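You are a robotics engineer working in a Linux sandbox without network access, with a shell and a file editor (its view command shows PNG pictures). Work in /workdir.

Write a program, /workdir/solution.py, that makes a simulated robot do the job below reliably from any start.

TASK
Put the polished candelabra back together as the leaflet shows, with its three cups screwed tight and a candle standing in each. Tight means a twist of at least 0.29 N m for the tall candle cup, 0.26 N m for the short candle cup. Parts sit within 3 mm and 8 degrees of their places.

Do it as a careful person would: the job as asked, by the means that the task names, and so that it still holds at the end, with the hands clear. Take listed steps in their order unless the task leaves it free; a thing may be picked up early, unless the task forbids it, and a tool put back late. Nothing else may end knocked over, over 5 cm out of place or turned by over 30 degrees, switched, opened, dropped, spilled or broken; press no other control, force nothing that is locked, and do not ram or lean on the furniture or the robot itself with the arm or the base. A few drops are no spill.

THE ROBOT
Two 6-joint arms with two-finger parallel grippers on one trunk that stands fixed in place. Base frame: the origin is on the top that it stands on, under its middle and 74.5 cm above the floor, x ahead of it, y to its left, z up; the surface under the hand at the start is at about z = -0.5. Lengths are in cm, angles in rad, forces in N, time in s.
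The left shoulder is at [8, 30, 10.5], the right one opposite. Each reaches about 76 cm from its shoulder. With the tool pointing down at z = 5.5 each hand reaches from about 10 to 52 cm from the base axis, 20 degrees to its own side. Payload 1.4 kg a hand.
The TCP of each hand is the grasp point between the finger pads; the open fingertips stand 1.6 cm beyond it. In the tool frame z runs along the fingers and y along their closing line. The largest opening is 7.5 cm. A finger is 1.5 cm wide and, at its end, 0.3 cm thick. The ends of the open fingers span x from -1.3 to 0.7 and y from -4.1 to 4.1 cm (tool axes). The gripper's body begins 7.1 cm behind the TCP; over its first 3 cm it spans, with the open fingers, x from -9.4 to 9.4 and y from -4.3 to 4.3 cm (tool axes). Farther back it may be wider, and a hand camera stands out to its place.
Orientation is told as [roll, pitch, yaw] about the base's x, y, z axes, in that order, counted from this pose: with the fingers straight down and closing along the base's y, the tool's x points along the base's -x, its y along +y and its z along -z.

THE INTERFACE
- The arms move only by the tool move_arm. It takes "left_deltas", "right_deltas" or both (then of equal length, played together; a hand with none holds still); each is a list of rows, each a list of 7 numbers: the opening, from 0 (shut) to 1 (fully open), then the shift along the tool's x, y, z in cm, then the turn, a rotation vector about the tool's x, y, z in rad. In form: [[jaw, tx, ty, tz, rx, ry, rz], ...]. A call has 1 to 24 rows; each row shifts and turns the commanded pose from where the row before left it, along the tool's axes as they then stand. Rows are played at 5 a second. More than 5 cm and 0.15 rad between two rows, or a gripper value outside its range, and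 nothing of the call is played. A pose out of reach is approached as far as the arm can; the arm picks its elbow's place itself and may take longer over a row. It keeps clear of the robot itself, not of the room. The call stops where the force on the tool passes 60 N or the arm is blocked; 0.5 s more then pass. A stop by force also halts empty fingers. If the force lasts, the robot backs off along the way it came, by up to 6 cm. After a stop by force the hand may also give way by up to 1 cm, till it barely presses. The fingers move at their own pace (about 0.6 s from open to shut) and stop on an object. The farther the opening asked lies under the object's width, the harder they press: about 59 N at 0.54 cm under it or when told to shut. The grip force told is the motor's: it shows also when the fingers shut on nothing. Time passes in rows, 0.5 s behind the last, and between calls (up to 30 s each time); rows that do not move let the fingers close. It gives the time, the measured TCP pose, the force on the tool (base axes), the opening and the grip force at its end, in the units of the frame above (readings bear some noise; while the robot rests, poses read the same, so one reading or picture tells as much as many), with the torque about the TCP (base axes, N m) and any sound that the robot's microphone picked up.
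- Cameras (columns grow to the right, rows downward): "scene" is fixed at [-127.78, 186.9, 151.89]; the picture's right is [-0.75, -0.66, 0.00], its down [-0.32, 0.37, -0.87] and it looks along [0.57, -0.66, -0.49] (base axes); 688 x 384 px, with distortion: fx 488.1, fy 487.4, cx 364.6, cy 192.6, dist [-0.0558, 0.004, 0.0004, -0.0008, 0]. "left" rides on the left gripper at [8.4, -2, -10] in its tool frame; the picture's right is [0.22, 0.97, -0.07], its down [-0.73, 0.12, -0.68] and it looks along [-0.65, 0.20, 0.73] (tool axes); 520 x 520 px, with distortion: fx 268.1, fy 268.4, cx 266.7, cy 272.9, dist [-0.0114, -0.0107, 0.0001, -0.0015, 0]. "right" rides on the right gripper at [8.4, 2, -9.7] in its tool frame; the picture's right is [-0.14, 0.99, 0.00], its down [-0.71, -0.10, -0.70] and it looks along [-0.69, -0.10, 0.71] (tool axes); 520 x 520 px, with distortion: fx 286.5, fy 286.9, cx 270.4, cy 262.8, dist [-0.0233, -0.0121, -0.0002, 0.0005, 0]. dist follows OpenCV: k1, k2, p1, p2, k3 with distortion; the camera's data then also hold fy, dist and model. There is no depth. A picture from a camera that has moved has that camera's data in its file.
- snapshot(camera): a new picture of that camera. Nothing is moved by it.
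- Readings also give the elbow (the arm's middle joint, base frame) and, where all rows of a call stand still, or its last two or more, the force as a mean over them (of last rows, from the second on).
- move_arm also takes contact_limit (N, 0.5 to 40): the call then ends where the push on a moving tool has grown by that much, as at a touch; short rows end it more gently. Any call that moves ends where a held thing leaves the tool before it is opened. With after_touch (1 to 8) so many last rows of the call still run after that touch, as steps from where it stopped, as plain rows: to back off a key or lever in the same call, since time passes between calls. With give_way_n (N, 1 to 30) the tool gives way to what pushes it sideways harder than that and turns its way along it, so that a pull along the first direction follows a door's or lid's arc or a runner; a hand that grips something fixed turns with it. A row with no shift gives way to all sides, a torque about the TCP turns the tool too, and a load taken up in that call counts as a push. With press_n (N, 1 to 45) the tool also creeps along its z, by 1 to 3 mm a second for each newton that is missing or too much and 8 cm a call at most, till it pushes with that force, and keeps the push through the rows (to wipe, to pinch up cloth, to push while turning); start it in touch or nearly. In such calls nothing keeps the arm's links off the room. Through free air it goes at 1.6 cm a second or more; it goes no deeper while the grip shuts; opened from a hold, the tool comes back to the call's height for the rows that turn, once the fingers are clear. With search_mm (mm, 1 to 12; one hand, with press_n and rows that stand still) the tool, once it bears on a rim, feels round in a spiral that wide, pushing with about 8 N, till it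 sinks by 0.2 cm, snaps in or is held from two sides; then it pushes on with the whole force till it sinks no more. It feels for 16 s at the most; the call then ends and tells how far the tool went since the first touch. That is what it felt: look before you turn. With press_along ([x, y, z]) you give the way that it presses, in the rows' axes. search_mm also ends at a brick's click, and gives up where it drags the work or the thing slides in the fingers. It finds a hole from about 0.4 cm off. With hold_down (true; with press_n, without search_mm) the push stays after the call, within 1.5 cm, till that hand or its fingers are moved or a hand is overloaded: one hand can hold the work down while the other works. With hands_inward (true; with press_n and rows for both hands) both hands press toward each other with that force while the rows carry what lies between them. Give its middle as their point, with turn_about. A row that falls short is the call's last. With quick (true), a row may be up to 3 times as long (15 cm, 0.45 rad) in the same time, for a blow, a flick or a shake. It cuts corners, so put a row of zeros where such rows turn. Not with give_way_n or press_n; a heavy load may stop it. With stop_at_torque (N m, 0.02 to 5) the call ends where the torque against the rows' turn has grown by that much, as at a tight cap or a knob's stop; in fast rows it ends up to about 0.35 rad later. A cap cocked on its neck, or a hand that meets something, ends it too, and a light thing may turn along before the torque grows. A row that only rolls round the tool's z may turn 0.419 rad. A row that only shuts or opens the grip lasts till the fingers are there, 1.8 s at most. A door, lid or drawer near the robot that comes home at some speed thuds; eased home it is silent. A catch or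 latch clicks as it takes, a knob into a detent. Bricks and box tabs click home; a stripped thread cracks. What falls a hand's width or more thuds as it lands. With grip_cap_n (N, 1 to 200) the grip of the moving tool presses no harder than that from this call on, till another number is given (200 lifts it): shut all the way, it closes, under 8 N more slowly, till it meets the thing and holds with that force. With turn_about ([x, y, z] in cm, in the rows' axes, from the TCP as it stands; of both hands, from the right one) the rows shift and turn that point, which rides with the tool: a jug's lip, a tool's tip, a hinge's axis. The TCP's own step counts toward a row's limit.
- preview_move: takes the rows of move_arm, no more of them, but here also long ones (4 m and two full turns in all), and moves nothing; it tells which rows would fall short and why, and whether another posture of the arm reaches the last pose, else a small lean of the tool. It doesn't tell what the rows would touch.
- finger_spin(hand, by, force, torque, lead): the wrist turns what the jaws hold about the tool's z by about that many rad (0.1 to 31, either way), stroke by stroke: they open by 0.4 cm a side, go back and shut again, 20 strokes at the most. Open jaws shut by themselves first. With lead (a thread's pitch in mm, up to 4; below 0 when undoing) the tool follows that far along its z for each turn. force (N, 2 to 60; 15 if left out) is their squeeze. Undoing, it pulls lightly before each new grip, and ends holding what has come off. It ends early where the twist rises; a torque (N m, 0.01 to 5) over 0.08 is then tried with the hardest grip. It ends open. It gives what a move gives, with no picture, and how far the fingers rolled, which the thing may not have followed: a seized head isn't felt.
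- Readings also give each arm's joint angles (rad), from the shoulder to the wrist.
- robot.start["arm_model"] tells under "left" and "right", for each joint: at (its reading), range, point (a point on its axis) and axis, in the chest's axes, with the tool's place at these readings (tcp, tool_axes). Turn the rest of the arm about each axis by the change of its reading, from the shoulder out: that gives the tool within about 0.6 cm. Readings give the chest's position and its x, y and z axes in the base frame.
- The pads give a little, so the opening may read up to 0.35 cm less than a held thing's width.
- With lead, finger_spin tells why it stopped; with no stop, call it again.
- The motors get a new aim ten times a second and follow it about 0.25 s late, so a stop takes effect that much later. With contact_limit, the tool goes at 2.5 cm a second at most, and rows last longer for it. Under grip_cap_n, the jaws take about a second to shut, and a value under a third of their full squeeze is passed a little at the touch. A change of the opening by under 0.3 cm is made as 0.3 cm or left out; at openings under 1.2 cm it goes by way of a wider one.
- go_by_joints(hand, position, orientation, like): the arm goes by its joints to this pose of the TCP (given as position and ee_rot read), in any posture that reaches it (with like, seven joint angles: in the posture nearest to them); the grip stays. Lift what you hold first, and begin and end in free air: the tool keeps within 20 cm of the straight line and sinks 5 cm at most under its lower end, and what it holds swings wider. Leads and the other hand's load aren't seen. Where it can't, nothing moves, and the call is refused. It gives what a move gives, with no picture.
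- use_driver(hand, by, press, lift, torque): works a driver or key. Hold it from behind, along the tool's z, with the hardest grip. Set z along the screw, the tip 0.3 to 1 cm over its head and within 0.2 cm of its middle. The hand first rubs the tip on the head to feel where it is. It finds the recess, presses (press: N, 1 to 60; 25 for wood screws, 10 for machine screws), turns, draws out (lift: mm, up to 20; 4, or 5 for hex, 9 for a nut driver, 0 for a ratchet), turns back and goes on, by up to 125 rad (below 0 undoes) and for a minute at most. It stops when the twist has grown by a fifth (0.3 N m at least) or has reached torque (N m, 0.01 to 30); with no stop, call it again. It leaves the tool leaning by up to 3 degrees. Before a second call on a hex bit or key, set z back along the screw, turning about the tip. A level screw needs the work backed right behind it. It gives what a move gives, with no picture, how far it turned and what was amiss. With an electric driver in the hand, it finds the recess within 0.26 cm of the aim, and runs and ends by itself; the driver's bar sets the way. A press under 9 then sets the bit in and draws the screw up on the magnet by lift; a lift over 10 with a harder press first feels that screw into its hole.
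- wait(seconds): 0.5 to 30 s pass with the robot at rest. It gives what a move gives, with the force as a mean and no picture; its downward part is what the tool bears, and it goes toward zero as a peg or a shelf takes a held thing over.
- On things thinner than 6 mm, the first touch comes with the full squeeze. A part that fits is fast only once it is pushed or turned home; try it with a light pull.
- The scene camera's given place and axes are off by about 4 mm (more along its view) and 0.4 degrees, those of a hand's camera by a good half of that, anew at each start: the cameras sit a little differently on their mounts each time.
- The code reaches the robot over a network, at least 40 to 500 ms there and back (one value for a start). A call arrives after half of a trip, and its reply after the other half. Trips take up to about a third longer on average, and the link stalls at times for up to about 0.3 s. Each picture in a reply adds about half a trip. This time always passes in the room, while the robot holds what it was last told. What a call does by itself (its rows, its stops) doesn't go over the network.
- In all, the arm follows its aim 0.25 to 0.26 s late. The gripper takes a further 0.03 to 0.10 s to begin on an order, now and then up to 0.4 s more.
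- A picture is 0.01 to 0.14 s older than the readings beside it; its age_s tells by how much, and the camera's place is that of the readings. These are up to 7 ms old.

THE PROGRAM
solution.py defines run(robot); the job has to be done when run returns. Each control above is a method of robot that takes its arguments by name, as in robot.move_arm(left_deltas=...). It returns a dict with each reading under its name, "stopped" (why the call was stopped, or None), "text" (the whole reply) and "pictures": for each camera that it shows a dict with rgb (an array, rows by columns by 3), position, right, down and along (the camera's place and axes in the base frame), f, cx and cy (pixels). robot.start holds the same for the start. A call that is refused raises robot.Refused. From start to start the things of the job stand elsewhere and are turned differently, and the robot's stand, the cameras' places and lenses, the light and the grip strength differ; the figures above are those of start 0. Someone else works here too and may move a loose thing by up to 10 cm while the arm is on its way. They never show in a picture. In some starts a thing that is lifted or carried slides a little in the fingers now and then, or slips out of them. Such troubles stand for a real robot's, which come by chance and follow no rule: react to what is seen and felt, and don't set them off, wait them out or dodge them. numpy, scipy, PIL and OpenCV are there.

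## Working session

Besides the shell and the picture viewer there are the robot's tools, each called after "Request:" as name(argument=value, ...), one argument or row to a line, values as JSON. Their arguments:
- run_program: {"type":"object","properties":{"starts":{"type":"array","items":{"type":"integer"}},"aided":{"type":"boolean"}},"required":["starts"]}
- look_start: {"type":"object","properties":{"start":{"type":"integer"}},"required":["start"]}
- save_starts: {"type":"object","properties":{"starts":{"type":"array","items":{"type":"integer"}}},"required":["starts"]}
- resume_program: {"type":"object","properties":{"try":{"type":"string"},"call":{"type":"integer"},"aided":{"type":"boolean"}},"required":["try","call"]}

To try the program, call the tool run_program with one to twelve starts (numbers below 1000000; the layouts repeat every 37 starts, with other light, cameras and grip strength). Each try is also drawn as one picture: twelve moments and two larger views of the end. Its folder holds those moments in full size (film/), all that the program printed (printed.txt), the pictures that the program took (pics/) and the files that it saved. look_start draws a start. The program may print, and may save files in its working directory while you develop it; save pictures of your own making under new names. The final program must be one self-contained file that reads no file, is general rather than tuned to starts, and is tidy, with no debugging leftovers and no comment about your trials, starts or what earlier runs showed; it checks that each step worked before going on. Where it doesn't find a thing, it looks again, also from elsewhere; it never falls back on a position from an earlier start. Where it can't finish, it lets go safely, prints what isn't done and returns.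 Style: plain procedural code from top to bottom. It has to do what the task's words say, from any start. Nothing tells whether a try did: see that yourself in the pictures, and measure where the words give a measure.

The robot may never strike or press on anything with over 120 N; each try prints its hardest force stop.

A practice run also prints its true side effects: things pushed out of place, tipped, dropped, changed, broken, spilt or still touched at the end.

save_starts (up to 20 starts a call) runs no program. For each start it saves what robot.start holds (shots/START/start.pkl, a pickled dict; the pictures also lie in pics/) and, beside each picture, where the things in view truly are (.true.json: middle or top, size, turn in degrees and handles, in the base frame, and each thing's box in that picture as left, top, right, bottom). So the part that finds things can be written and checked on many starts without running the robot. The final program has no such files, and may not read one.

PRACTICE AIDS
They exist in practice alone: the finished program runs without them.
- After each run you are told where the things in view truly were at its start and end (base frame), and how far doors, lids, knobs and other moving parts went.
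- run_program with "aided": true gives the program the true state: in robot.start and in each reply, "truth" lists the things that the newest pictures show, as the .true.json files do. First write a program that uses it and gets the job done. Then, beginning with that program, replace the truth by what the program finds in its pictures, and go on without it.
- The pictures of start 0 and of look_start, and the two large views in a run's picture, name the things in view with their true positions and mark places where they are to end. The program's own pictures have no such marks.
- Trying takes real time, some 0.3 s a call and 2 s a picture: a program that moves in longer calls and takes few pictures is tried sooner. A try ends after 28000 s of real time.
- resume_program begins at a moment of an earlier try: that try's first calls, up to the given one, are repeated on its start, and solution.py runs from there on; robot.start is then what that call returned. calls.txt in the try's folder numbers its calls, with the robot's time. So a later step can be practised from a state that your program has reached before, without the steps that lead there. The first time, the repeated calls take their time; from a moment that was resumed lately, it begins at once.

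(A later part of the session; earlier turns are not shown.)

```bash
cd /workdir; cat dev/src/c_shape.py dev/src/d_models.py dev/src/e_see.py
```

```text
# ---------------------------------------------------------------- shapes
# A shape is a union of convex pieces. A thing is a shape with a place 'p', a rotation 'R' and a 'size'.

BRASS, STEEL, DARK, WAX, WOOD = range(5)


def circle(radius, z, x=0.0, sides=32):
    a = np.arange(sides) * 2 * np.pi / sides
    radius *= 2 / (1 + np.cos(np.pi / sides))
    return np.c_[x + radius * np.cos(a), radius * np.sin(a), np.full(sides, z)]


def rectangle(half_x, half_y, z):
    return np.array([[half_x, half_y, z], [-half_x, half_y, z], [-half_x, -half_y, z], [half_x, -half_y, z]])


def block(low, high, material):
    return [(np.array(grid(*zip(low, high)), float).T, material)]


def lathe(profile, material, x=0.0):
    """The convex pieces of a turned part, from its (radius, height) pairs."""
    runs = [[profile[0]]]
    for before, (r, z), after in zip(profile, profile[1:], profile[2:] + [None]):
        runs[-1].append((r, z))
        if after and (r - before[0]) * (after[1] - z) < (z - before[1]) * (after[0] - r):
            runs.append([(r, z)])
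    return [(np.vstack([circle(r, z, x) for r, z in run]), material) for run in runs if run[-1][1] > run[0][1]]


def tube(path, radius, material):
    pieces = []
    for a, b in zip(np.array(path[:-1], float), np.array(path[1:], float)):
        ring = circle(radius, 0, sides=16) @ swing(UP, b - a).T
        pieces.append((np.vstack([ring + a, ring + b]), material))
    return pieces


def make_shape(pieces, marks=(), spacing=0.22):
    """Face planes for casting rays, and points along the edges for outlines.

    Marks are level loops on top faces, such as holes, each with the material that lies around it.
    """
    planes, edges = [], []
    for corners, material in pieces:
        hull = ConvexHull(corners)
        faces = hull.equations
        planes.append(np.unique(faces.round(4), axis=0))
        for i, k in zip(*np.nonzero(hull.neighbors > np.arange(len(faces))[:, None])):
            j = hull.neighbors[i, k]
            if faces[i, :3] @ faces[j, :3] < 0.99999:
                a, b = corners[np.delete(hull.simplices[i], k)]
                edges.append((a, b, faces[i], faces[j], faces[i, :3] + faces[j, :3], material, 0))
    for loop, material in marks:
        for a, b in zip(loop, np.roll(loop, -1, 0)):
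            edges.append((a, b, [0, 0, 1, -a[2] - 1], [0, 0, 0, -1], np.cross(UP, b - a), material, 1))
    rows = []
    for a, b, *rest in edges:
        count = max(1, round(norm(b - a) / spacing))
        rows += [np.hstack([a + (b - a) * (k + 0.5) / count, (b - a) / count, *rest]) for k in range(count)]
    rows = np.array(rows)
    corners = np.vstack([corners for corners, _ in pieces + list(marks)])
    middle = (corners.min(0) + corners.max(0)) / 2
    return {'planes': np.vstack(planes), 'starts': np.cumsum([0] + [len(p) for p in planes[:-1]]),
            'materials': np.array([material for _, material in pieces]),
            'middle': middle, 'half': corners.max(0) - middle, 'radius': norm(corners - middle).max(),
            'points': rows[:, :3], 'steps': rows[:, 3:6], 'faces': rows[:, 6:14].reshape(-1, 2, 4),
            'outward': unit(rows[:, 14:17]), 'material': rows[:, 17].astype(int), 'mark': rows[:, 18] > 0}


def make_thing(kind, p, R, size=1.0):
    return {'kind': kind, 'p': np.array(p, float), 'R': np.array(R, float), 'size': size}


def to_world(thing, points):
    return thing['p'] + thing['size'] * np.asarray(points, float) @ thing['R'].T


def to_local(thing, points):
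    return (points - thing['p']) @ thing['R'] / thing['size']


def middle_of(thing):
    return to_world(thing, SHAPES[thing['kind']]['middle'])


BOARD_HALF, BOARD_THICKNESS = (33.45, 16.25), 0.85
RACK = (16.1, 7.5, 0.0), (32.6, 11.4, 2.35)
PROFILES = {
    'stem': [(1.52, 0), (1.52, 0.45), (1.15, 0.8), (1.62, 1.45), (1.78, 2.05), (1.6, 2.85), (1.2, 3.9), (1.0, 4.9),
             (1.42, 5.35), (1.42, 5.72)],
    'tall cup': [(1.22, 0), (1.22, 0.5), (0.82, 0.95), (0.82, 1.9), (2.36, 2.52), (2.36, 2.76), (1.42, 2.85), (1.42, 4.9),
                 (1.52, 4.97), (1.52, 5.2)],
    'short cup': [(1.03, 0), (1.03, 0.35), (0.75, 0.6), (0.75, 1.15), (1.25, 1.5), (1.42, 1.9), (1.42, 3.5), (1.52, 3.57), (1.52, 3.8)],
    'pan': [(1.66, 0), (2.5, 0.58), (2.5, 1.16)],
    'candle': [(1.0, 0), (1.0, 9.85), (0.4, 11.48)],
}
BORES = {'stem': 0.72, 'tall cup': 1.12, 'short cup': 1.12, 'pan': 2.22}
SHAPES = {kind: make_shape(lathe(PROFILES[kind], BRASS), [(circle(bore, PROFILES[kind][-1][1]), BRASS)])
          for kind, bore in BORES.items()}
SHAPES['candle'] = make_shape(lathe(PROFILES['candle'], WAX))
SHAPES['board'] = make_shape(block(*RACK, WOOD), [(rectangle(32.33, 15.09, 0.13), WOOD)], spacing=1.0)

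COLLAR_TOP, SQUARE_TOP, ROD_TOP = 3.08, 9.7, 11.18
SHAPES['foot'] = make_shape(
    block((-5.3, -5.3, 0), (5.3, 5.3, 1.38), DARK)
    + lathe([(4.45, 1.38), (4.45, 1.72), (3.23, 2.47), (1.78, 2.77), (1.78, COLLAR_TOP)], BRASS)
    + block((-0.47, -0.47, COLLAR_TOP), (0.47, 0.47, SQUARE_TOP), STEEL) + lathe([(0.37, SQUARE_TOP), (0.37, ROD_TOP)], STEEL))

HUB_HALF, HUB_TOP, STUD_X, STUD_TOP = 1.35, 1.12, 8.4, 2.49
SCROLL = np.array([[x, 1.6 * np.sin(2 * np.pi * (x - 1.15) / 6.4), 0.55] for x in (1.3, 2, 2.5, 3, 3.5, 5.2, 5.7, 6.2, 6.7, 7.4)])
SHAPES['arm'] = make_shape(
    block((-HUB_HALF, -HUB_HALF, 0), (HUB_HALF, HUB_HALF, HUB_TOP), BRASS)
    + [piece for s in (1, -1) for piece in tube(SCROLL * [s, s, 1], 0.41, BRASS)
       + lathe([(1.1, 0), (1.41, 0.45), (1.41, HUB_TOP)], BRASS, s * STUD_X)
       + lathe([(0.24, HUB_TOP), (0.24, STUD_TOP)], STEEL, s * STUD_X)],
    [(rectangle(0.525, 0.525, HUB_TOP), BRASS)])

# Around the board: the board itself, the table, the leaning leaflet, the laundry and the high side table.
SHAPES['room'] = make_shape(
    block((-33.45, -16.25, -9), (33.45, 16.25, 0), WOOD) + block((-99, -99, -30), (99, 99, -BOARD_THICKNESS), WOOD)
    + [(np.array([[x, y, z] for x in (-38, 38) for y, z in ((17.2, -1), (32.8, 27), (50, 27), (50, -1))]), WOOD)]
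    + block((43, -32, -1), (80, 3, 6.5), WOOD) + block((-99, -60, -1), (-54, 60, 60), WOOD), spacing=50)
SHAPES['mast'] = make_shape(lathe([(5.6, 0), (5.4, 7), (3.7, 8), (3.3, 12)], DARK) + tube([(0, 0, 10), (-4, 0, 45)], 2.2, DARK),
                            spacing=50)
SHAPES['plate'] = make_shape(block((-3.75, -11, 0), (3.75, 11, 1.1), DARK), spacing=0.5)
SHAPES['plinth'] = make_shape(block((-3.75, -11, -2), (3.75, 11, 5.3), DARK), spacing=50)
SHAPES['column'] = make_shape(tube([(0, 0, 0), (0, 0, 12)], 4.3, DARK), spacing=50)
FINGER = [(np.array([[0.7, 0, 1.5], [-0.5, 0, 1.5], [0.7, 0.3, 1.5], [-0.5, 0.3, 1.5], [0.7, 0.8, -1.2], [-3.0, 0.7, -1.2],
                     [0.7, 0.2, -6.0], [0.7, 1.2, -6.0], [-7.5, 0.2, -6.0], [-7.5, 1.2, -6.0]]), DARK),
          (np.array([[0.7, 0.1, -1.2], [0.7, 0.8, -1.2], [-2.5, 0.5, -1.2], [0.7, 2.4, -5.2], [0.7, 2.4, -7.3],
                     [0.7, 0.3, -7.3], [-4.0, 2.4, -7.3], [-4.0, 0.3, -7.3]]), DARK)]
FINGER += block((-9.4, 0.2, -6.0), (-5.0, 1.4, -4.5), DARK)
SHAPES['finger'] = make_shape(FINGER, spacing=3)
SHAPES['palm'] = make_shape(block((-9.4, -4.4, -10), (0.9, 4.4, -6.3), DARK) + tube([(-4.4, 0, -10), (-4.4, 0, -20)], 3.6, DARK)
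                            + tube([(-2, 0, -11.5), (9, 0, -11.5)], 1.5, DARK), spacing=3)


# ---------------------------------------------------------------- fitting shapes to pictures

WHITE, WOOD_YELLOW = {}, {}
RANDOM = np.random.default_rng(0)


def leeway(sideways, upward, lean=1e-4, yaw=1e-4, size=1e-4):
    """How far a fit may move a thing."""
    return np.array([sideways, sideways, upward, lean, lean, yaw, size])


def hand_things(p, R, width):
    """A hand, as things that hide others."""
    return [make_thing('palm', p, R)] + [make_thing('finger', p + R[:, 1] * s * width / 2, R * [1, s, 1]) for s in (1, -1)]


def cast(origin, directions, things):
    """How far rays go till they meet one of the things, and the material there (-1 for none)."""
    distance, material = np.full(len(directions), np.inf), np.full(len(directions), -1)
    for thing in things:
        shape = SHAPES[thing['kind']]
        o, d = to_local(thing, origin), directions @ thing['R']
        near = np.nonzero(norm(np.cross(d, shape['middle'] - o)) < shape['radius'])[0]
        if len(near) == 0:
            continue
        slope = (shape['planes'][:, :3] @ d[near].T).astype(np.float32) + 1e-12
        t = -(shape['planes'] @ np.r_[o, 1]).astype(np.float32)[:, None] / slope
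        enter = np.maximum.reduceat(np.where(slope < 0, t, 0), shape['starts'])
        leave = np.minimum.reduceat(np.where(slope > 0, t, np.inf), shape['starts'])
        enter = np.where(enter < leave, enter * thing['size'], np.inf)
        closer = enter.min(0) < distance[near]
        distance[near[closer]] = enter.min(0)[closer]
        material[near[closer]] = shape['materials'][enter.argmin(0)[closer]]
    return distance, material


def sample(image, pixels):
    flat = pixels.reshape(-1, 2).astype(np.float32)
    padded = np.resize(flat, (len(flat) // 1000 + 1, 1000, 2))
    values = cv2.remap(image, padded, None, cv2.INTER_LINEAR)
    return values.reshape((-1,) + image.shape[2:])[:len(flat)].reshape(pixels.shape[:-1] + image.shape[2:]).astype(np.float32)


def tints(view):
    """How yellow and how red each pixel is."""
    r, g, b = cv2.split((cv2.GaussianBlur(view['rgb'].astype(np.float32), (0, 0), 0.6) + 4) / WHITE[view['hand']])
    return np.log((r + g) / (2 * b)), np.log(r / g)


def ramp(values, low, high):
    return np.clip((values - low) / (high - low), 0, 1)


def mark_open(view, things):
    """Notes where none of the things hides the picture."""
    rows, columns = view['rgb'].shape[:2]
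    v, u = np.mgrid[4:rows:8, 4:columns:8]
    directions = rays(view, np.c_[u.ravel(), v.ravel()]) @ view['R'].T
    hidden = cast(view['p'], directions, things)[1].reshape(u.shape) >= 0
    view['open'] = (cv2.resize(hidden.astype(np.float32), (columns, rows)) == 0).astype(np.uint8)


def mark_colours(view):
    """Notes where the picture shows brass and the red of the candles."""
    yellow, red = tints(view)
    wood = WOOD_YELLOW[view['hand']]
    stripe = ramp(red - 0.55 * yellow, 0.15, 0.4)
    view['brass'] = (255 * ramp(yellow, wood + 0.06, wood + 0.26) * (1 - stripe)).astype(np.uint8)
    view['red'] = (255 * stripe).astype(np.uint8)


def part_outline(view, thing, others, around):
    """The points of a thing's outline that a view shows, with their outward normals in the picture."""
    shape = SHAPES[thing['kind']]
    facing = shape['faces'] @ np.r_[to_local(thing, view['p']), 1] > 0
    index = np.nonzero(facing[:, 0] != facing[:, 1])[0]
    points = to_world(thing, shape['points'][index])
    pixels, depth = project(view, points)
    inside = (depth > 2) & (pixels > 6).all(1) & (pixels < np.array(view['rgb'].shape[1::-1]) - 7).all(1)
    if around is not None:
        inside &= norm(points - around) < 2.5
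    index, points, pixels = index[inside], points[inside], pixels[inside]
    along = project(view, points + shape['steps'][index] @ thing['R'].T)[0] - pixels
    outward = project(view, points + 0.05 * shape['outward'][index] @ thing['R'].T)[0] - pixels
    normals = unit(along[:, ::-1] * [1, -1])
    normals *= np.where((normals * outward).sum(1) < 0, -1, 1)[:, None]
    distance, behind = cast(view['p'], rays(view, pixels + 0.8 * normals) @ view['R'].T, others + view['hands'])
    material, mark = shape['material'][index], shape['mark'][index]
    seen = (distance > norm(points - view['p']) - 0.25 * (1 + mark)) & (mark | (behind != material))
    brass_side = ~mark * (1.0 * (material == BRASS) - (behind == BRASS))
    return {'points': points[seen], 'pixels': pixels[seen], 'normals': normals[seen], 'brass side': brass_side[seen],
            'mark': mark[seen], 'length': np.minimum(norm(along[seen]), 5)}


def outline(view, thing, others, around=None):
    """The outline of a thing together with its 'load', the things that ride on it."""
    parts = [thing] + [dict(part, p=to_world(thing, part['p']), R=thing['R'] @ part['R']) for part in thing.get('load', ())]
    edges = [part_outline(view, part, parts + others, around) for part in parts]
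    return {key: np.concatenate([edge[key] for edge in edges]) for key in edges[0]}


def edge_scores(view, edge, reach):
    """How much the picture looks like the thing's edge at steps across its outline."""
    offsets = np.arange(-reach - 2.5, reach + 2.6, 0.5)
    pixels = edge['pixels'][:, None] + offsets[:, None] * edge['normals'][:, None]
    colour = sample(view['rgb'], pixels)
    change = norm(colour[:, 6:-4] - colour[:, 4:-6])
    brass = ndimage.uniform_filter1d(sample(view['brass'], pixels) / 255, 3, axis=1)
    side = edge['brass side'][:, None]
    change *= np.where(side != 0, 0.25 + 0.75 * np.clip(side * (brass[:, 1:-9] - brass[:, 9:-1]), 0, 1), 1)
    return offsets[5:-5], (change / (change.max(1, keepdims=True) + 5)) ** 2


def fit(thing, views, others, spread, reaches=(8, 4, 3), around=None, prior=None):
    """Moves a thing till its outline lies on the views' edges."""
    start, thing = prior or thing, dict(thing)
    trust = 1 / np.asarray(spread, float) ** 2
    for reach in reaches:
        pivot = middle_of(thing)
        slopes, scores, weights = [], [], []
        for view in views:
            edge = outline(view, thing, list(others), around)
            if len(edge['points']) < 5:
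                continue
            offsets, score = edge_scores(view, edge, reach)
            moved = project(view, edge['points'][:, None] + 1e-3 * np.eye(3))[0] - edge['pixels'][:, None]
            push, lever = (moved * edge['normals'][:, None]).sum(2) / 1e-3, edge['points'] - pivot
            slopes.append(np.c_[push, np.cross(lever, push), (lever * push).sum(1)])
            scores.append(score)
            weights.append(edge['length'] / 5)
        if not slopes:
            break
        J, scores, weights = np.vstack(slopes), np.vstack(scores), np.concatenate(weights)
        gone = np.r_[pivot - middle_of(start), turn_vector(thing['R'] @ start['R'].T), thing['size'] / start['size'] - 1]
        x = np.zeros(7)
        for blur in np.geomspace(reach / 1.5, max(0.8, reach / 5), 8):
            pull = scores * np.exp(-0.5 * ((offsets - (J @ x)[:, None]) / blur) ** 2)
            mass = pull.sum(1) + 1e-9
            w = weights * mass / (mass + 1) / blur ** 2
            x = np.linalg.solve(J.T @ (J * w[:, None]) + np.diag(trust), J.T @ (w * (pull @ offsets) / mass) - trust * gone)
        R = turn(x[3:6])
        thing.update(p=pivot + x[:3] + (1 + x[6]) * R @ (thing['p'] - pivot), R=R @ thing['R'], size=thing['size'] * (1 + x[6]))
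    return thing


def likeness(thing, views, others=()):
    """The share of a thing's outer outline that the views bear out."""
    found, total = 0.0, 10.0
    for view in views:
        edge = outline(view, thing, list(others))
        if len(edge['points']) >= 5:
            offsets, scores = edge_scores(view, edge, 5)
            sharp = ramp(scores[:, np.abs(offsets) <= 1].max(1), 0.15, 0.65)
            inside, outside = (sample(view['brass'], edge['pixels'] + step * edge['normals']) / 255 for step in (-1.5, 3))
            side = edge['brass side']
            agree = np.where(side != 0, (sharp + ramp(side * (inside - outside), 0.1, 0.5)) / 2, sharp)
            length = edge['length'] * ~edge['mark']
            found += length @ agree
            total += length.sum()
    return found / total


def find_again(thing, views, others, spread):
    """Fits a thing that may have slid or turned a little. Gives it with its likeness."""
    best = fit(thing, views, others, spread, (10, 6, 3, 2))
    rating = likeness(best, views, others)
    for _ in range(16 if rating < 0.7 else 0):
        change = RANDOM.normal(size=7) * spread
        pivot, R = middle_of(thing), turn(change[3:6])
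        guess = dict(thing, p=pivot + change[:3] + R @ (thing['p'] - pivot), R=R @ thing['R'])
        other = fit(guess, views, others, spread, (12, 8, 5, 3, 2), prior=thing)
        if likeness(other, views, others) > rating + 0.06:
            best, rating = other, likeness(other, views, others)
    return best, rating
```

```bash
cd /workdir; cat dev/src/f_find.py dev/src/g_room.py dev/src/h_move.py
```

```text
# ---------------------------------------------------------------- finding things

def seen_values(view, image, points):
    """An image's values at points in the room; nan where the view does not show them."""
    pixels, depth = project(view, points)
    return np.where((depth > 2) & (sample(view['open'], pixels) > 0), sample(image, pixels), np.nan)


def mean_seen(views, images, points, doubt=0.01):
    total, count = np.zeros(points.shape[:-1]), np.zeros(points.shape[:-1])
    for view, image in zip(views, images):
        values = seen_values(view, image, points)
        total += np.nan_to_num(values)
        count += np.isfinite(values)
    return total / (count + doubt)


def find_board(views):
    """Finds the green board, and from it the colours in which each camera shows grey and wood."""
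    for hand in SIDE:
        own = [view for view in views if view['hand'] == hand]
        grey = np.median([view['rgb'][view['open'] == 0].mean(0) + 4 for view in own], 0)
        WHITE[hand] = (grey / grey[1]).astype(np.float32)
    yellows = [tints(view)[0] for view in views]
    x, y = np.mgrid[5:62:0.5, -60:60:0.5]
    top = np.stack([x, y, 0 * x + 0.3], -1)
    green = mean_seen(views, [(tints(view)[1] < -0.04).astype(np.uint8) for view in views], top) > 0.5
    labels, _ = ndimage.label(ndimage.binary_opening(green, iterations=2))
    mat = labels == np.bincount(labels.ravel())[1:].argmax() + 1
    centre, sides, angle = cv2.minAreaRect(np.c_[x[mat], y[mat]].astype(np.float32))
    yaw = wrap(np.radians(angle) + (np.pi / 2 if sides[0] > sides[1] else 0), np.pi) - np.pi / 2
    board = make_thing('board', [*centre, 0.3], about(2, yaw), max(sides) / 64.2)
    local = to_local(board, top)
    table = ((np.abs(local[..., 0]) > 35) | (local[..., 1] < -18)) & (np.abs(local[..., 0]) < 43) & (local[..., 1] < 14) & (x > 11)
    for hand in SIDE:
        WOOD_YELLOW[hand] = np.nanpercentile([seen_values(view, yellow, top[table])
                                              for view, yellow in zip(views, yellows) if view['hand'] == hand], 65)
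    for view in views:
        mark_colours(view)
    return fit(board, views, [], leeway(2, 2, 0.05, 0.1, 0.05), (10, 6, 3))


def level_frame(board, views):
    """Turns the calibrated frame about the board's middle till the board lies level in it."""
    R = swing(board['R'][:, 2], UP)
    for hand, error in ERROR.items():
        error[18:21] = R @ (shoulder(hand) + error[18:21] - board['p']) + board['p'] - shoulder(hand)
        error[21:] = turn_vector(R @ turn(error[21:]))
    for view in views:
        place_view(view, view['play'])
    board['R'] = R @ board['R']


# How far the axis of each kind leans when it rests on a level surface.
RESTS = {'stem': (0, 96, 180), 'tall cup': (0, 66, 110, 180), 'short cup': (0, 82, 180), 'pan': (0, 180), 'arm': (0, 180),
         'candle': (0, 90), 'foot': (0,)}
CELL = 0.4


def resting_turns(kind):
    if kind == 'arm':
        return [about(2, yaw) @ about(0, np.radians(lean)) for lean in RESTS[kind] for yaw in np.radians(np.arange(0, 180, 4))]
    counts = {lean: 4 * (kind == 'foot') or (1 if lean % 180 == 0 else 16) for lean in RESTS[kind]}
    whole = np.pi / 2 if kind == 'foot' else 2 * np.pi
    return [about(2, whole * k / count) @ about(1, np.radians(lean)) for lean, count in counts.items() for k in range(count)]


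def resting(kind, R, spot, size):
    """A thing that rests with its middle over a spot."""
    shape = SHAPES[kind]
    return make_thing(kind, spot - size * np.r_[(R @ shape['middle'])[:2], (shape['points'] @ R[2]).min()], R, size)


@cache
def body_and_halo(kind):
    """Points inside a shape, and points just around it."""
    shape = SHAPES[kind]
    points = shape['middle'] + (shape['half'] + 1) * np.random.default_rng(0).uniform(-1, 1, (6000, 3))
    distance = distance_to([make_thing(kind, [0, 0, 0], np.eye(3))], points)
    if kind == 'foot':
        distance[(np.abs(points[:, 2] - 2.2) > 0.9) & (distance < 0)] = 0.5
    return points[distance < -0.1][:80], points[(distance > 0.3) & (distance < 0.9)][:120]


def nearest_views(views, point, count=5):
    showing = [view for view in views if np.isfinite(seen_values(view, view['open'], point[None]))[0]]
    return sorted(showing, key=lambda view: norm(view['p'] - point))[:count]


def guesses(kind, votes, corner, board):
    """Poses, best first, at which a kind of thing would fill the cells that show its colour."""
    thick = ndimage.binary_dilation(ndimage.uniform_filter(votes, 2).max(2) > 0.3, iterations=2)
    thick[:28], thick[-28:], thick[:, :28], thick[:, -28:] = False, False, False, False
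    cells = np.argwhere(thick)
    beyond = (np.abs(to_local(board, corner + CELL * np.c_[cells, 0 * cells[:, 0]])[:, :2]) - BOARD_HALF).max(1)
    cells = np.vstack([np.c_[cells, np.full(len(cells), level)][where] for level, where in ((1, beyond > -1), (3, beyond < 2))])
    if len(cells) == 0:
        return
    things = [resting(kind, R, np.zeros(3), board['size']) for R in resting_turns(kind)]
    strides = np.array(votes.strides) // votes.itemsize
    fill = np.array([[votes.take((cells @ strides)[:, None] + np.rint(to_world(thing, points) / CELL).astype(int) @ strides).mean(1)
                      for points in body_and_halo(kind)] for thing in things])
    rating = fill[:, 0] - fill[:, 1]
    while rating.max() > 0.1:
        near = norm(cells[:, :2] - cells[rating.max(0).argmax(), :2]) * CELL < 2.2
        best = np.argsort(-rating[:, near].max(1))[:3]
        for k in {0, *best, np.argmin([thing['R'][:2, 2] @ things[best[0]]['R'][:2, 2] for thing in things])}:
            yield dict(things[k], p=things[k]['p'] + corner + CELL * cells[near][rating[k, near].argmax()])
        rating[:, near] = 0


def judged(guess, views, others):
    """A guess fitted to the views, with a rating that counts against unlikely ways to rest."""
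    nearest = nearest_views(views, middle_of(guess))
    lean = 0.4 if abs(guess['R'][2, 2]) < 0.9 else 0.015
    thing = fit(guess, nearest, others, leeway(1, 0.3, lean, 0.4), (7, 4, 2))
    return likeness(thing, nearest, others) - 0.15 * (thing['R'][2, 2] < -0.6), thing


def either_way_round(thing, views, others):
    """A thing, or if it lies and fits better so, the same turned end for end."""
    if abs(thing['R'][2, 2]) > 0.9:
        return thing
    R = about(2, np.pi) @ thing['R']
    p = middle_of(thing) - thing['size'] * R @ SHAPES[thing['kind']]['middle']
    tries = [thing] + [dict(thing, p=p + shift * R[:, 2], R=R) for shift in (-1, 0, 1)]
    return max((judged(guess, views, others) for guess in tries), key=lambda pair: pair[0])[1]


def overlap(a, b):
    return distance_to([a], to_world(b, body_and_halo(b['kind'])[0])).min() < -0.15


def find_things(views, kinds, board, known):
    """Finds things of the listed kinds in what the known things leave open of the views."""
    for view in views:
        mark_open(view, view['hands'] + known)
    corner = np.array([-6, board['p'][1] - 58, board['p'][2] - 3 * CELL])
    cells = corner + CELL * np.moveaxis(np.mgrid[:185, :290, :20], 0, -1)
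    local = to_local(board, cells)
    in_reach = (cells[..., 0] > 5) & (local[..., 0] > -47) & (local[..., 0] < 43) & (local[..., 1] < 18.5) & (local[..., 2] < 6.3)
    candidates = []
    for colour in 'brass', 'red':
        wanted = [kind for kind in kinds if (kind == 'candle') == (colour == 'red')]
        if wanted:
            votes = np.zeros(in_reach.shape, np.float32)
            votes[in_reach] = mean_seen(views, [view[colour] for view in views], cells[in_reach], 0.5) / 255
            candidates += [judged(guess, views, known) for kind in sorted(set(wanted))
                           for guess in islice(guesses(kind, votes, corner, board), 5 * len(wanted) + 10)]
    found, missing = [], list(kinds)
    for rating, thing in sorted(candidates, key=lambda candidate: -candidate[0] - 0.2 * (candidate[1]['kind'] == 'arm')):
        if rating > 0.45 and thing['kind'] in missing and not any(overlap(thing, other) or overlap(other, thing) for other in found):
            found.append(either_way_round(thing, views, known + found))
            missing.remove(thing['kind'])
    return found


# ---------------------------------------------------------------- keeping clear

THINGS = {}
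HELD = {hand: None for hand in SIDE}
ARM = {hand: {} for hand in SIDE}
PARK = [-0.1, -0.7, 1.5, 1.1, 0, 0]
SHUNNED = []

# The robot keeps its hands, as they are read, out of these.
STAND = [make_thing('mast', [0, 0, 0], np.eye(3))] + [make_thing('plinth', shoulder(hand) * [1, 1, 0], np.eye(3)) for hand in SIDE]

# Balls (x, y, z, radius) that fill a finger, from its pad outward, and the rest of the hand, in the tool's axes.
FINGER_BALLS = np.array([
    [0.4, 0.15, 1.3, 0.3], [-0.3, 0.15, 1.3, 0.3], [0.4, 0.2, 0.6, 0.3], [-0.3, 0.2, 0.6, 0.3], [-1.0, 0.2, 0.6, 0.3],
    [0.35, 0.3, -0.2, 0.35], [-0.7, 0.3, -0.2, 0.35], [-1.7, 0.3, -0.2, 0.35], [0.3, 0.4, -1.2, 0.45],
    [-1.2, 0.4, -1.2, 0.45], [-2.6, 0.4, -1.2, 0.45], [0.1, 0.65, -2.4, 0.65], [-1.8, 0.6, -2.4, 0.6],
    [-3.7, 0.5, -2.4, 0.5], [-0.2, 0.95, -3.7, 0.95], [-2.6, 0.8, -3.7, 0.8], [-4.9, 0.6, -3.8, 0.6],
    [-0.4, 1.2, -5.4, 1.2], [-3.0, 1.2, -5.4, 1.2], [-6.2, 0.8, -5.0, 0.9], [-8.5, 0.8, -5.5, 1.0]])
HAND_BALLS = np.array([[x, y, -8.4, 2.2] for x in (-7.4, -4.3, -1.2) for y in (-2.7, 0, 2.7)]
                      + [[-4.4, 0, -12.5, 3.6], [-4.4, 0, -16.6, 3.8], [2.5, 0, -11.5, 2.0], [5.5, 0, -11.5, 2.0]])


def hand_balls(hand, width, held=None):
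    finger = FINGER_BALLS + [0, width / 2, 0, 0]
    balls = [finger, finger * [1, -1, 1, 1], HAND_BALLS, [[*(MOUNT[hand][0] - 1.3 * MOUNT[hand][1][:, 2]), 2.1]]]
    if held:
        points = SHAPES[held['kind']]['points']
        balls.append(np.c_[to_world(held, points[np.linspace(0, len(points) - 1, 60).astype(int)]), np.zeros(60)])
    return np.vstack(balls)


def link_balls(hand, q):
    """Middles and radii of balls that fill an arm from the shoulder to the wrist."""
    _, R, joints = forward(hand, q)
    j = np.moveaxis(joints + ERROR[hand][18:21], -2, 0)
    motor = -(R @ about(2, -q[..., 5]))[..., 0]
    middles = [j[k] + (j[k + 1] - j[k]) * t for k in (0, 1) for t in (0, 0.2, 0.4, 0.6, 0.8)]
    middles += [j[2], j[3] + 3.5 * motor, j[3] + 6.5 * motor]
    return np.stack(middles, -2), np.array([4.8, 4.1, 3.8, 3.8, 4.6, 6.5, 5.5, 4.6, 4.1, 3.9, 4.4, 3.3, 3.3])


def arm_balls(hand, p, R):
    balls = hand_balls(hand, ARM[hand]['width'], HELD[hand])
    return np.vstack([np.c_[p + balls[:, :3] @ R.T, balls[:, 3]], np.c_[link_balls(hand, link_angles(hand, p, R))]])


def distance_to(things, points, radii=0.0):
    """How far balls are from the nearest of the things; negative inside."""
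    flat, radii = points.reshape(-1, 3), np.broadcast_to(radii, points.shape[:-1]).ravel()
    distance = np.full(len(flat), 99.0)
    for thing in things:
        shape = SHAPES[thing['kind']]
        local = to_local(thing, flat)
        outside = norm(np.maximum(np.abs(local - shape['middle']) - shape['half'], 0))
        near = np.nonzero(outside < radii + 4)[0]
        for some in np.array_split(near, len(near) // 4000 + 1):
            heights = shape['planes'].astype(np.float32) @ np.c_[local[some], np.ones(len(some))].T.astype(np.float32)
            outside[some] = np.min([piece.max(0) for piece in np.split(heights, shape['starts'][1:])], 0)
        distance = np.minimum(distance, outside * thing['size'])
    return (distance - radii).reshape(points.shape[:-1])


def clearance(hand, p, R, width, held=None, ignore=(), low=False):
    """How far an arm stays, at tool poses, from everything, and from the poses that the other arm has claimed.

    With low, the fingertips may come right down to a surface.
    """
    balls = hand_balls(hand, width, held)
    links, link_radii = link_balls(hand, link_angles(hand, p, R))
    middles = np.concatenate([p[:, None] + balls[:, :3] @ inverse(R), links[:, 3:]], 1)
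    radii = np.broadcast_to(np.r_[balls[:, 3], link_radii[3:]], middles.shape[:2])
    gaps = distance_to([THINGS['room']], middles, radii)
    if low:
        gaps = np.where(radii < 0.4, 10 * gaps + 1.1, gaps)
    things = [THINGS[name] for name in THINGS.keys() - {'room', *ignore}]
    things += [dict(THINGS[side + ' plate'], kind='plinth') for side in SIDE]
    gaps = np.minimum(gaps, distance_to(things, middles, radii))
    other = ARM[OTHER[hand]]
    others = np.vstack([arm_balls(OTHER[hand], *pose) for pose in [(other['p'], other['R'])] + other['claims']])
    near = cdist(middles.reshape(-1, 3), others[::-4, :3]).min(1).reshape(gaps.shape) < 22
    apart = (cdist(middles[near], others[:, :3]) - others[:, 3]).min(1, initial=99)
    gaps[near] = np.minimum(gaps[near], apart - radii[near] - 0.7)
    own = (norm(middles[:, 30:len(balls), None] - links[:, None, :9]) - link_radii[:9]).min(2) - balls[30:, 3]
    read_p, read_R, _ = forward(hand, motor_angles(hand, p, R))
    barred = distance_to(STAND, read_p[:, None] + balls[:, :3] @ inverse(read_R), balls[:, 3])
    return np.hstack([gaps, own, barred]).min(1)


def joint_line(hand, start, goal, step=4.8, step_turn=0.145):
    """Joint angles along a line, so that the tool's steps fit into rows."""
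    count = 1
    while True:
        q = np.linspace(start, goal, count + 1)
        p, R, _ = forward(hand, q)
        excess = max(norm(np.diff(p, axis=0)).max() / step, norm(turn_vector(R[1:] @ inverse(R[:-1]))).max() / step_turn)
        if excess <= 1:
            return q[1:]
        count = max(count + 1, int(count * excess))


def plan_way(hand, start, goal, width):
    """Motor angles by way of which an arm gets to a goal well clear of everything, or None."""
    def gaps(q):
        return clearance(hand, *true_pose(hand, q), width, HELD[hand])

    ends = np.array([start, goal])
    end_gaps = gaps(ends)
    for wanted, count in (2.5, 0), (2.5, 60), (1.5, 150):
        corners = np.array([start, goal, mirrored(hand, PARK)])
        nodes = RANDOM.dirichlet([0.5, 0.5, 0.4], count) @ corners
        nodes += RANDOM.normal(size=(count, 6)) * RANDOM.uniform(0, 0.4, (count, 1))
        nodes[:, 1:4] -= RANDOM.uniform(0, 1, (count, 1)) * [0.3, 0.15, 0.1]
        nodes = np.clip(np.vstack([corners[2:], nodes]), JOINT_LOW + [0.1, 0.1, 0.6, 0.1, 0.15, 0.05], JOINT_HIGH - 0.1)
        nodes = np.vstack([ends, nodes[(gaps(nodes) > wanted + 1) & (count > 0)]])
        cost = cdist(nodes, nodes, 'minkowski', w=[3, 3, 3, 1, 1, 1]) + 0.3
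        checked = set()
        for _ in range(count + 1):
            before = dijkstra(cost, indices=1, return_predecessors=True)[1]
            way = [0]
            while way[-1] not in (1, -9999):
                way.append(before[way[-1]])
            if way[-1] != 1:
                break
            for i, j in zip(way, way[1:]):
                if (i, j) not in checked:
                    q = joint_line(hand, nodes[i], nodes[j], 1.5, 0.1)
                    needed = np.minimum(wanted, (end_gaps - 0.2 + 6 * cdist(q, ends)).min(1))
                    if (gaps(q) < needed).any():
                        cost[i, j] = cost[j, i] = np.inf
                        break
                    checked.add((i, j))
            else:
                return nodes[way[1:]]
    return None


# ---------------------------------------------------------------- moving

FULL_OPENING = 7.5


class Trouble(Exception):
    """A step did not go as planned."""


def note_readings(reply):
    for hand, arm in ARM.items():
        arm['q'] = backward(hand, *read_pose(reply, hand))
        arm['p'], arm['R'] = true_pose(hand, arm['q'])
        arm['width'] = reply[hand + '_gripper_width']


def play(robot, hand, angles, **options):
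    """Commands an arm through motor angles, one for each row. Gives the last reply."""
    arm = ARM[hand]
    angles = np.vstack([joint_line(hand, a, b) for a, b in zip([aimed_angles(hand), *angles], angles)])
    for batch in np.array_split(angles, (len(angles) + 23) // 24):
        rows = []
        for p, R in zip(*forward(hand, batch)[:2]):
            last_p, last_R = arm['aim']
            rows.append([arm['opening'] / FULL_OPENING, *((p - last_p) @ last_R).tolist(), *turn_vector(last_R.T @ R).tolist()])
            arm['aim'] = p, R
        reply = robot.move_arm(**{hand + '_deltas': rows}, **options)
        note_readings(reply)
        if reply['stopped']:
            arm['aim'] = read_pose(reply, hand)
            break
    return reply


def sure(reply):
    if reply['stopped']:
        raise Trouble('a move was stopped: %s' % reply['stopped'])


def aimed_angles(hand):
    return backward(hand, *ARM[hand]['aim'])


def sweep(robot, hand, goal):
    """Moves the joints straight to motor angles, and eases in so that the arm does not swing."""
    start = aimed_angles(hand)
    q = np.vstack([start, joint_line(hand, start, goal)])
    sure(play(robot, hand, np.vstack([q[1:-1], q[-1] + np.outer([0.45, 0.12, 0, 0], q[-2] - q[-1])])))


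def travel(robot, hand, goal, opening=None):
    """Takes an arm through free air to motor angles."""
    arm = ARM[hand]
    way = plan_way(hand, arm['q'], goal, max(arm['width'], opening or 0))
    if way is None:
        raise Trouble('no free way for the %s arm' % hand)
    arm.update(opening=opening or arm['opening'], sag=np.zeros(6))
    for q in way:
        sweep(robot, hand, q)


def follow(robot, hand, p, R, **options):
    """Leads the tool through true poses, one for each row."""
    return play(robot, hand, motor_angles(hand, np.array(p), np.array(R)) + ARM[hand]['sag'], **options)


def glide(robot, hand, p, R, step=1.0, **options):
    """Moves the tool straight to a true pose."""
    arm = ARM[hand]
    rotation = turn_vector(R @ arm['R'].T)
    share = np.linspace(0, 1, int(max(norm(p - arm['p']) / step, norm(rotation) / 0.08)) + 2)[1:, None]
    return follow(robot, hand, arm['p'] + share * (p - arm['p']), turn(share * rotation) @ arm['R'], **options)


def trim(hand, p, R, gain):
    """Learns by how much the soft joints fall short of a pose that they were sent to."""
    arm = ARM[hand]
    arm['sag'] = np.clip(arm['sag'] + gain * (motor_angles(hand, p, R) - arm['q']), -0.05, 0.05)


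def reach(robot, hand, p, R, tolerance=0.04):
    """Glides to a pose in free air, and goes on till the readings are there."""
    allowed = 1.3
    for _ in range(5):
        sure(glide(robot, hand, p, R))
        miss = norm(ARM[hand]['p'] - p)
        if miss < tolerance:
            break
        if miss > allowed:
            SHUNNED.append((hand, p, R))
            ARM[hand]['sag'] = np.zeros(6)
            raise Trouble('the %s arm is held back' % hand)
        allowed = max(0.35, 0.7 * miss)
        trim(hand, p, R, 0.8)


def set_jaws(robot, hand, opening, **options):
    ARM[hand]['opening'] = opening
    return play(robot, hand, [aimed_angles(hand)], **options)


def park(robot, hand):
    if norm(ARM[hand]['q'] - mirrored(hand, PARK)) > 0.1:
        travel(robot, hand, mirrored(hand, PARK))


# ---------------------------------------------------------------- looking

def both_hands():
    return [thing for arm in ARM.values() for thing in hand_things(arm['p'], arm['R'], arm['width'])]


def take_view(robot, hand):
    view = make_view(hand, robot.snapshot(camera=hand)['pictures'][hand], ARM[hand]['width'])
    view['hands'] = both_hands()
    mark_open(view, hand_things(*view['tool'], view['width']))
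    if WOOD_YELLOW:
        mark_colours(view)
    return view


def viewpoints(hand, target, liking, distances, ignore):
    """Motor angles, best first, at which a hand's camera sees a point. Liking rates the camera's offsets from it."""
    count = 12000
    outward = unit(RANDOM.normal(size=(count, 3)))
    outward[:, 2] = np.abs(outward[:, 2]) - 0.1
    outward = unit(outward)
    offsets = outward * RANDOM.uniform(*distances, (count, 1))
    spots = unit(np.c_[RANDOM.uniform(-0.45, 0.45, count), RANDOM.uniform(-0.55, -0.25, count), np.ones(count)])
    sight = spots @ MOUNT[hand][1].T
    R = turn(outward * RANDOM.uniform(-np.pi, np.pi, (count, 1))) @ turn(
        unit(np.cross(outward, sight)) * angle_between(sight, -outward)[:, None])
    p = target + offsets - R @ MOUNT[hand][0]
    q = backward(hand, p, R)
    rating = np.where(joint_margin(hand, p, R) > 0.06, liking(offsets) - 0.25 * norm(q - ARM[hand]['q']), -np.inf)
    best = np.argsort(-rating)[:np.isfinite(rating).sum()]
    other = ARM[OTHER[hand]]
    screens = hand_things(other['p'], other['R'], other['width']) + [t for name, t in THINGS.items() if name not in ignore]
    for some in np.array_split(best, len(best) // 40 + 1):
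        some = some[cast(target, outward[some], screens)[0] > norm(offsets[some])]
        if len(some):
            for k in some[clearance(hand, p[some], R[some], ARM[hand]['width'], HELD[hand]) > 1.8]:
                yield motor_angles(hand, p[k], R[k])


def look_at(robot, hand, target, liking, distances=(11, 22), ignore=()):
    """Brings a hand's camera to a good place to see a point. Tells whether it got there."""
    for _, goal in zip(range(4), viewpoints(hand, target, liking, distances, ignore)):
        if plan_way(hand, ARM[hand]['q'], goal, FULL_OPENING) is not None:
            travel(robot, hand, goal, FULL_OPENING)
            return True
    return False
```

```bash
cd /workdir; cat dev/src/i_grip.py dev/src/j_fetch.py
```

```text
# ---------------------------------------------------------------- choosing grips

STEM_TOP, PAN_FLOOR, CUP_DEPTH, THREAD = COLLAR_TOP + 5.72, 0.29, 2.1, 0.43

# The leaflet's steps: the kind of part, what carries it, its seat there, and how far it goes down onto or into that.
STEPS = {
    'stem': ('stem', 'foot', (0, 0, COLLAR_TOP), ROD_TOP - COLLAR_TOP),
    'arm': ('arm', 'foot', (0, 0, STEM_TOP), ROD_TOP - STEM_TOP),
    'tall cup': ('tall cup', 'foot', (0, 0, STEM_TOP + HUB_TOP), ROD_TOP - STEM_TOP - HUB_TOP),
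    'left pan': ('pan', 'arm', (-STUD_X, 0, HUB_TOP), STUD_TOP - HUB_TOP),
    'right pan': ('pan', 'arm', (STUD_X, 0, HUB_TOP), STUD_TOP - HUB_TOP),
    'left cup': ('short cup', 'arm', (-STUD_X, 0, HUB_TOP + PAN_FLOOR), STUD_TOP - HUB_TOP - PAN_FLOOR),
    'right cup': ('short cup', 'arm', (STUD_X, 0, HUB_TOP + PAN_FLOOR), STUD_TOP - HUB_TOP - PAN_FLOOR),
    'left candle': ('candle', 'left cup', (0, 0, 3.8 - CUP_DEPTH), CUP_DEPTH),
    'middle candle': ('candle', 'tall cup', (0, 0, 5.2 - CUP_DEPTH), CUP_DEPTH),
    'right candle': ('candle', 'right cup', (0, 0, 3.8 - CUP_DEPTH), CUP_DEPTH),
}
MOUNTED = set()

# A grip: the height on the part's axis where it is held, the x and z of the pads that come there, the width there,
# the tilt about the closing line (0 is along the axis; more brings the camera down) and the closing line's own slope.
TILTS = np.arange(-3.1, 3.15, 0.1)
WAISTS = {'stem': [(2.2, -0.1, 0.4, 3.5)], 'arm': [(0.95, 0.15, 1.0, 2.7)], 'arm end': [(0.75, 0.15, 1.0, 2.7)],
          'tall cup': [(4.4, 0, 0.6, 3.0), (2.65, -0.1, 0.4, 4.7)], 'short cup': [(2.9, 0, 0.6, 3.0)],
          'pan': [(0.95, 0.15, 1.0, 5.0)], 'candle': [(6.5, -0.2, 0.2, 2.0), (6.0, 0, 0.9, 2.0)]}
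LENGTHS = {'stem': 5.72, 'tall cup': 5.2, 'short cup': 3.8}
GRIPS = {kind: np.array([[*waist, tilt, 0] for waist in waists for tilt in TILTS]
                        + [[LENGTHS[kind] / 2, 0, 0.8, LENGTHS[kind], 0, s * np.pi / 2] for s in (1, -1) if kind in LENGTHS])
         for kind, waists in WAISTS.items()}
AROUND = np.radians(np.arange(0, 360, 10))
HOVER, SPARE, LEAST_SPARE = 5.0, 1.6, 0.7


def seat(name):
    """The part of a step as it is to sit."""
    kind, carrier, place, _ = STEPS[name]
    return dict(THINGS[carrier], kind=kind, p=to_world(THINGS[carrier], place))


def entry_depth(name):
    return STEPS[name][3] * THINGS['foot']['size']


def grip_poses(thing, around, grips):
    """Tool poses that hold a thing with grips, turned around its axis."""
    height, x, z, _, tilt, slope = np.moveaxis(np.asarray(grips, float), -1, 0)
    R = thing['R'] @ about(2, around) @ about(0, slope) @ about(1, -tilt) @ DOWN
    return to_world(thing, height[..., None] * UP) - R[..., 0] * x[..., None] - R[..., 2] * z[..., None], R


def way_out(R):
    """The steepest direction in which open fingers slide past what lies between them."""
    return unit(UP - R[..., 1] * R[..., 2:, 1])


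def rate_poses(hand, p, R, widths, lift, bodies=(), ignore=()):
    """How well an arm can come down to tool poses and close on the bodies there; -inf where it cannot."""
    margin = np.minimum(joint_margin(hand, p, R), joint_margin(hand, p + lift * way_out(R), R))
    slope = np.abs(R[:, 2, 1])
    rating = np.full(len(p), -np.inf)
    for width in np.unique(widths):
        good = np.nonzero((margin > 0.03) & (slope < 0.7) & (widths == width))[0]
        balls = hand_balls(hand, width + 0.5)
        good = good[distance_to(bodies, p[good, None] + balls[:, :3] @ inverse(R[good]), balls[:, 3]).min(1) > 0]
        gap = np.full(len(good), 1.4)
        for height in np.linspace(0, lift, 3):
            if len(good):
                gap = np.minimum(gap, clearance(hand, p[good] + height * way_out(R[good]), R[good], width + LEAST_SPARE,
                                                ignore=ignore, low=True))
                good, gap = good[gap > 0.05], gap[gap > 0.05]
        rating[good] = 2 * np.log(gap / 1.4) + np.log(np.minimum(margin[good], 0.2) / 0.2)
    for shunned_hand, shunned_p, shunned_R in SHUNNED:
        rating -= 4 * (shunned_hand == hand) * (norm(p - shunned_p) < 3) * (norm(norm(R - shunned_R)) < 0.6)
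    return rating - 3 * slope - 0.05 * norm(link_angles(hand, p, R)[:, 4:])


def turns_around(thing):
    return np.array([0, np.pi]) if thing['kind'] == 'arm' else AROUND + heading(thing['R'][2])


def rate_grips(hand, thing, lift, name):
    """Ratings of all grips (rows) and turns (columns) for a thing that stands in for the named one."""
    grips = GRIPS[thing['kind']]
    k, around = grid(np.arange(len(grips)), turns_around(thing))
    body = THINGS['arm'] if thing['kind'] == 'arm end' else thing
    rating = rate_poses(hand, *grip_poses(thing, around, grips[k]), grips[k, 3] * thing['size'], lift, [body], [name])
    return (rating - 0.4 * (k >= len(TILTS))).reshape(len(grips), -1)


def stopovers(name, thing):
    """Ways to set a thing down, upright or as it lies, on roomy spots of the board."""
    spots = to_world(THINGS['board'], np.c_[tuple(grid(np.arange(-26, 27, 2), np.arange(-10, 9, 2), [0]))])
    room = distance_to([THINGS[other] for other in THINGS.keys() - {'room', name}], spots + UP)
    kind, R = thing['kind'], thing['R']
    yaws = np.radians(np.arange(0, 360, 30))
    turns = about(2, yaws[:6]) if kind == 'arm' else [np.eye(3)]
    if kind not in ('arm', 'pan') and R[2, 2] < 0.9:
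        turns += list(about(2, yaws) @ (R if R[2, 2] > -0.6 else about(1, np.radians(RESTS[kind][1]))))
    for _ in range(3):
        spot = spots[room.argmax()]
        if room.max() > 2.5:
            yield from (resting(kind, R, spot, thing['size']) for R in turns)
        room[norm(spots - spot) < 12] = 0


def plan_fetch(name):
    """The hand and grip for a step's part, and where to set it down first if no grip serves its seat as well."""
    def ratings(thing, lift=HOVER):
        return np.array([rate_grips(hand, thing, lift, name).max(1) for hand in SIDE])

    grips = GRIPS[STEPS[name][0]]
    # With a tilt near 0.6 the hand's camera sees the gap between the part and its seat.
    awkward = np.abs(grips[:, 4] - 0.6)
    here = ratings(THINGS[name])
    there = ratings(seat(name), entry_depth(name) + 2) - 0.8 * awkward - 8 * np.maximum(awkward - 0.5, 0)
    best, stopover = here + there, None
    rating = best.max()
    for spot in stopovers(name, THINGS[name]) if rating < here.max() - 1.5 else ():
        between = ratings(spot)
        both = (here + between).max() + (between + there).max() - 1.3
        if both > rating:
            rating, best, stopover = both, here + between, spot
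    if rating == -np.inf:
        raise Trouble('no hand can take the %s' % STEPS[name][0])
    side, k = np.unravel_index(best.argmax(), best.shape)
    hand = list(SIDE)[side]
    DEV['rating'] = rating; log('plan', name, hand, grips[k], '%.1f' % rating, stopover and (stopover['p'], stopover['R'][:, 2]))  #dev
    return hand, turns_around(THINGS[name])[rate_grips(hand, THINGS[name], HOVER, name)[k].argmax()], grips[k], stopover


# ---------------------------------------------------------------- picking up and setting down

def all_but(*names):
    return [thing for name, thing in THINGS.items() if name not in names + ('room',)]


def held_thing(hand, tool=None):
    p, R = tool or (ARM[hand]['p'], ARM[hand]['R'])
    return dict(HELD[hand], p=p + R @ HELD[hand]['p'], R=R @ HELD[hand]['R'])


def note_held(hand, thing, tool):
    HELD[hand] = dict(thing, p=(thing['p'] - tool[0]) @ tool[1], R=tool[1].T @ thing['R'])


def is_upright(thing):
    return thing['R'][2, 2] > 0.97


def close_on(robot, hand, thing, width):
    set_jaws(robot, hand, 0.0, grip_cap_n=25 if thing['kind'] == 'candle' else 200)
    if abs(ARM[hand]['width'] - width) > 0.6:
        set_jaws(robot, hand, 0.0)
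    if abs(ARM[hand]['width'] - width) > 0.6:
        log('bad width', rd(hand))  #dev
        raise Trouble('the fingers did not close on the %s' % thing['kind'])


def let_go(robot, hand):
    """Takes the strain off what a hand holds, and opens the fingers."""
    arm = ARM[hand]
    glide(robot, hand, arm['p'], arm['R'])
    HELD[hand] = None
    set_jaws(robot, hand, min(arm['width'] + SPARE, FULL_OPENING))
    arm['sag'] = np.zeros(6)


def back_off(robot, hand, distance=HOVER):
    """Draws a hand up and away, as far as it can go."""
    arm = ARM[hand]
    p = arm['p'] + np.linspace(0, distance, 11)[:, None] * way_out(arm['R'])
    R = np.tile(arm['R'], (11, 1, 1))
    gaps = clearance(hand, p, R, arm['width'])
    free = np.cumprod((joint_margin(hand, p, R) > 0) & (gaps > min(gaps[0], 0) - 0.3)).sum()
    if free > 1:
        sure(glide(robot, hand, p[free - 1], arm['R']))


def pick_up(robot, hand, name, around, grip):
    thing, arm = THINGS[name], ARM[hand]
    width = grip[3] * thing['size']
    p, R = grip_poses(thing, around, grip)
    room = clearance(hand, p[None], R[None], width + LEAST_SPARE, ignore=[name], low=True)[0]
    opening = min(width + LEAST_SPARE + room, width + SPARE, FULL_OPENING)
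    travel(robot, hand, motor_angles(hand, p + HOVER * way_out(R), R), opening)
    spread = leeway(0.5, 0.05, 0.01 if is_upright(thing) else 0.05, 0.15)
    for _ in range(2):
        seen, rating = find_again(thing, [take_view(robot, hand)], all_but(name), spread)
        log('pick look', name, DEV['nv'] - 1, '%.2f' % rating, diff(seen, thing))  #dev
        if rating < 0.45:
            raise Trouble('the %s is no longer where it was' % thing['kind'])
        if thing['kind'] != 'arm':
            seen['R'] = swing(thing['R'][:, 2], seen['R'][:, 2]) @ thing['R']
        height = (arm['p'] - p) @ way_out(R)
        THINGS[name] = thing = seen
        p, R = grip_poses(thing, around, grip)
        if height > 1:
            sure(glide(robot, hand, p + height * way_out(R), R))
        reach(robot, hand, p, R, tolerance=0.08)
    log('at grip', arm['p'] - p, rd(hand))  #dev
    close_on(robot, hand, thing, width)
    log('shut', arm['p'] - p, rd(hand))  #dev
    note_held(hand, THINGS.pop(name), (p, R))
    sure(glide(robot, hand, p + HOVER * way_out(R), R))
    arm['sag'] = np.zeros(6)
    check_held(hand, [take_view(robot, hand)])


def check_held(hand, views):
    """Sees how the fingers hold their thing now. The first view is the hand's own."""
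    was = held_thing(hand, views[0]['tool'])
    thing, rating = find_again(was, views, all_but(), leeway(0.4, 0.4, 0.15, 0.15))
    log('held', views[0]['n'], '%.2f' % rating, diff(thing, was))  #dev
    if rating < 0.35 or ARM[hand]['width'] < 1:
        raise Trouble('the %s is not in the fingers as it should be' % thing['kind'])
    note_held(hand, thing, views[0]['tool'])


def carry_over(robot, hand, goal, lift, room_to_turn=0):
    """Carries what a hand holds to above its goal, if wanted with room for some steps of clockwise turning."""
    R = goal['R'] @ about(2, turns_around(goal)) @ HELD[hand]['R'].T
    p = goal['p'] - R @ HELD[hand]['p']
    rating = rate_poses(hand, p, R, ARM[hand]['width'], lift)
    k = (rating + 0.2 * sum(np.maximum(np.roll(rating, step + 1), -5) for step in range(room_to_turn))).argmax()
    if rating[k] == -np.inf:
        raise Trouble('the %s cannot be put down as it is held' % goal['kind'])
    travel(robot, hand, motor_angles(hand, p[k] + lift * UP, R[k]))


def pose_for(hand, goal):
    """The tool pose, near the present one, that puts the held thing at its goal."""
    now = held_thing(hand)['R']
    R = swing(now[:, 2], goal['R'][:, 2])
    if goal['kind'] == 'arm':
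        R = about(2, wrap(heading(goal['R'][:, 0]) - heading(now[:, 0]), np.pi)) @ R
    R = R @ ARM[hand]['R']
    return goal['p'] - R @ HELD[hand]['p'], R


def lower(robot, hand, p, R):
    """Lowers the tool towards a pose, and a little past it, till what it holds bears on something."""
    arm = ARM[hand]
    start = height = arm['p'][2] - p[2]
    while height > -0.5:
        height -= 0.7 if 1 < height < start - 2.6 else 0.2
        stopped = follow(robot, hand, [p + height * UP], [R])['stopped']
        miss = arm['p'] - p - height * UP
        log('  down %.2f' % height, miss, rd(hand).split('F')[1])  #dev
        if stopped or miss[2] > 0.22:
            return
        if miss[2] < 0.1:
            trim(hand, p + height * UP, R, 0.5)


def set_down(robot, hand, goal):
    """Puts what a hand holds on the board. Gives the thing as it lies there."""
    carry_over(robot, hand, goal, HOVER)
    for height in 2.0, 0.6:
        check_held(hand, [take_view(robot, hand)])
        p, R = pose_for(hand, goal)
        reach(robot, hand, p + height * UP, R, tolerance=0.1)
    lower(robot, hand, p, R)
    let_go(robot, hand)
    back_off(robot, hand)
    thing, rating = find_again(goal, [take_view(robot, hand)], all_but(), leeway(0.8, 0.05, 0.01 if is_upright(goal) else 0.08, 0.3))
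    log('set down', DEV['nv'] - 1, '%.2f' % rating, diff(thing, goal))  #dev
    if rating < 0.45:
        raise Trouble('the %s did not stay where it was put' % goal['kind'])
    return thing


def fetch(robot, name):
    """Gets a step's part into a hand, with a grip that suits its seat. Gives the hand."""
    for _ in range(3):
        for hand in SIDE:
            park(robot, hand)
        hand, around, grip, stopover = plan_fetch(name)
        pick_up(robot, hand, name, around, grip)
        if stopover is None:
            return hand
        THINGS[name] = set_down(robot, hand, stopover)
    raise Trouble('the %s cannot be gripped to suit its seat' % STEPS[name][0])
```

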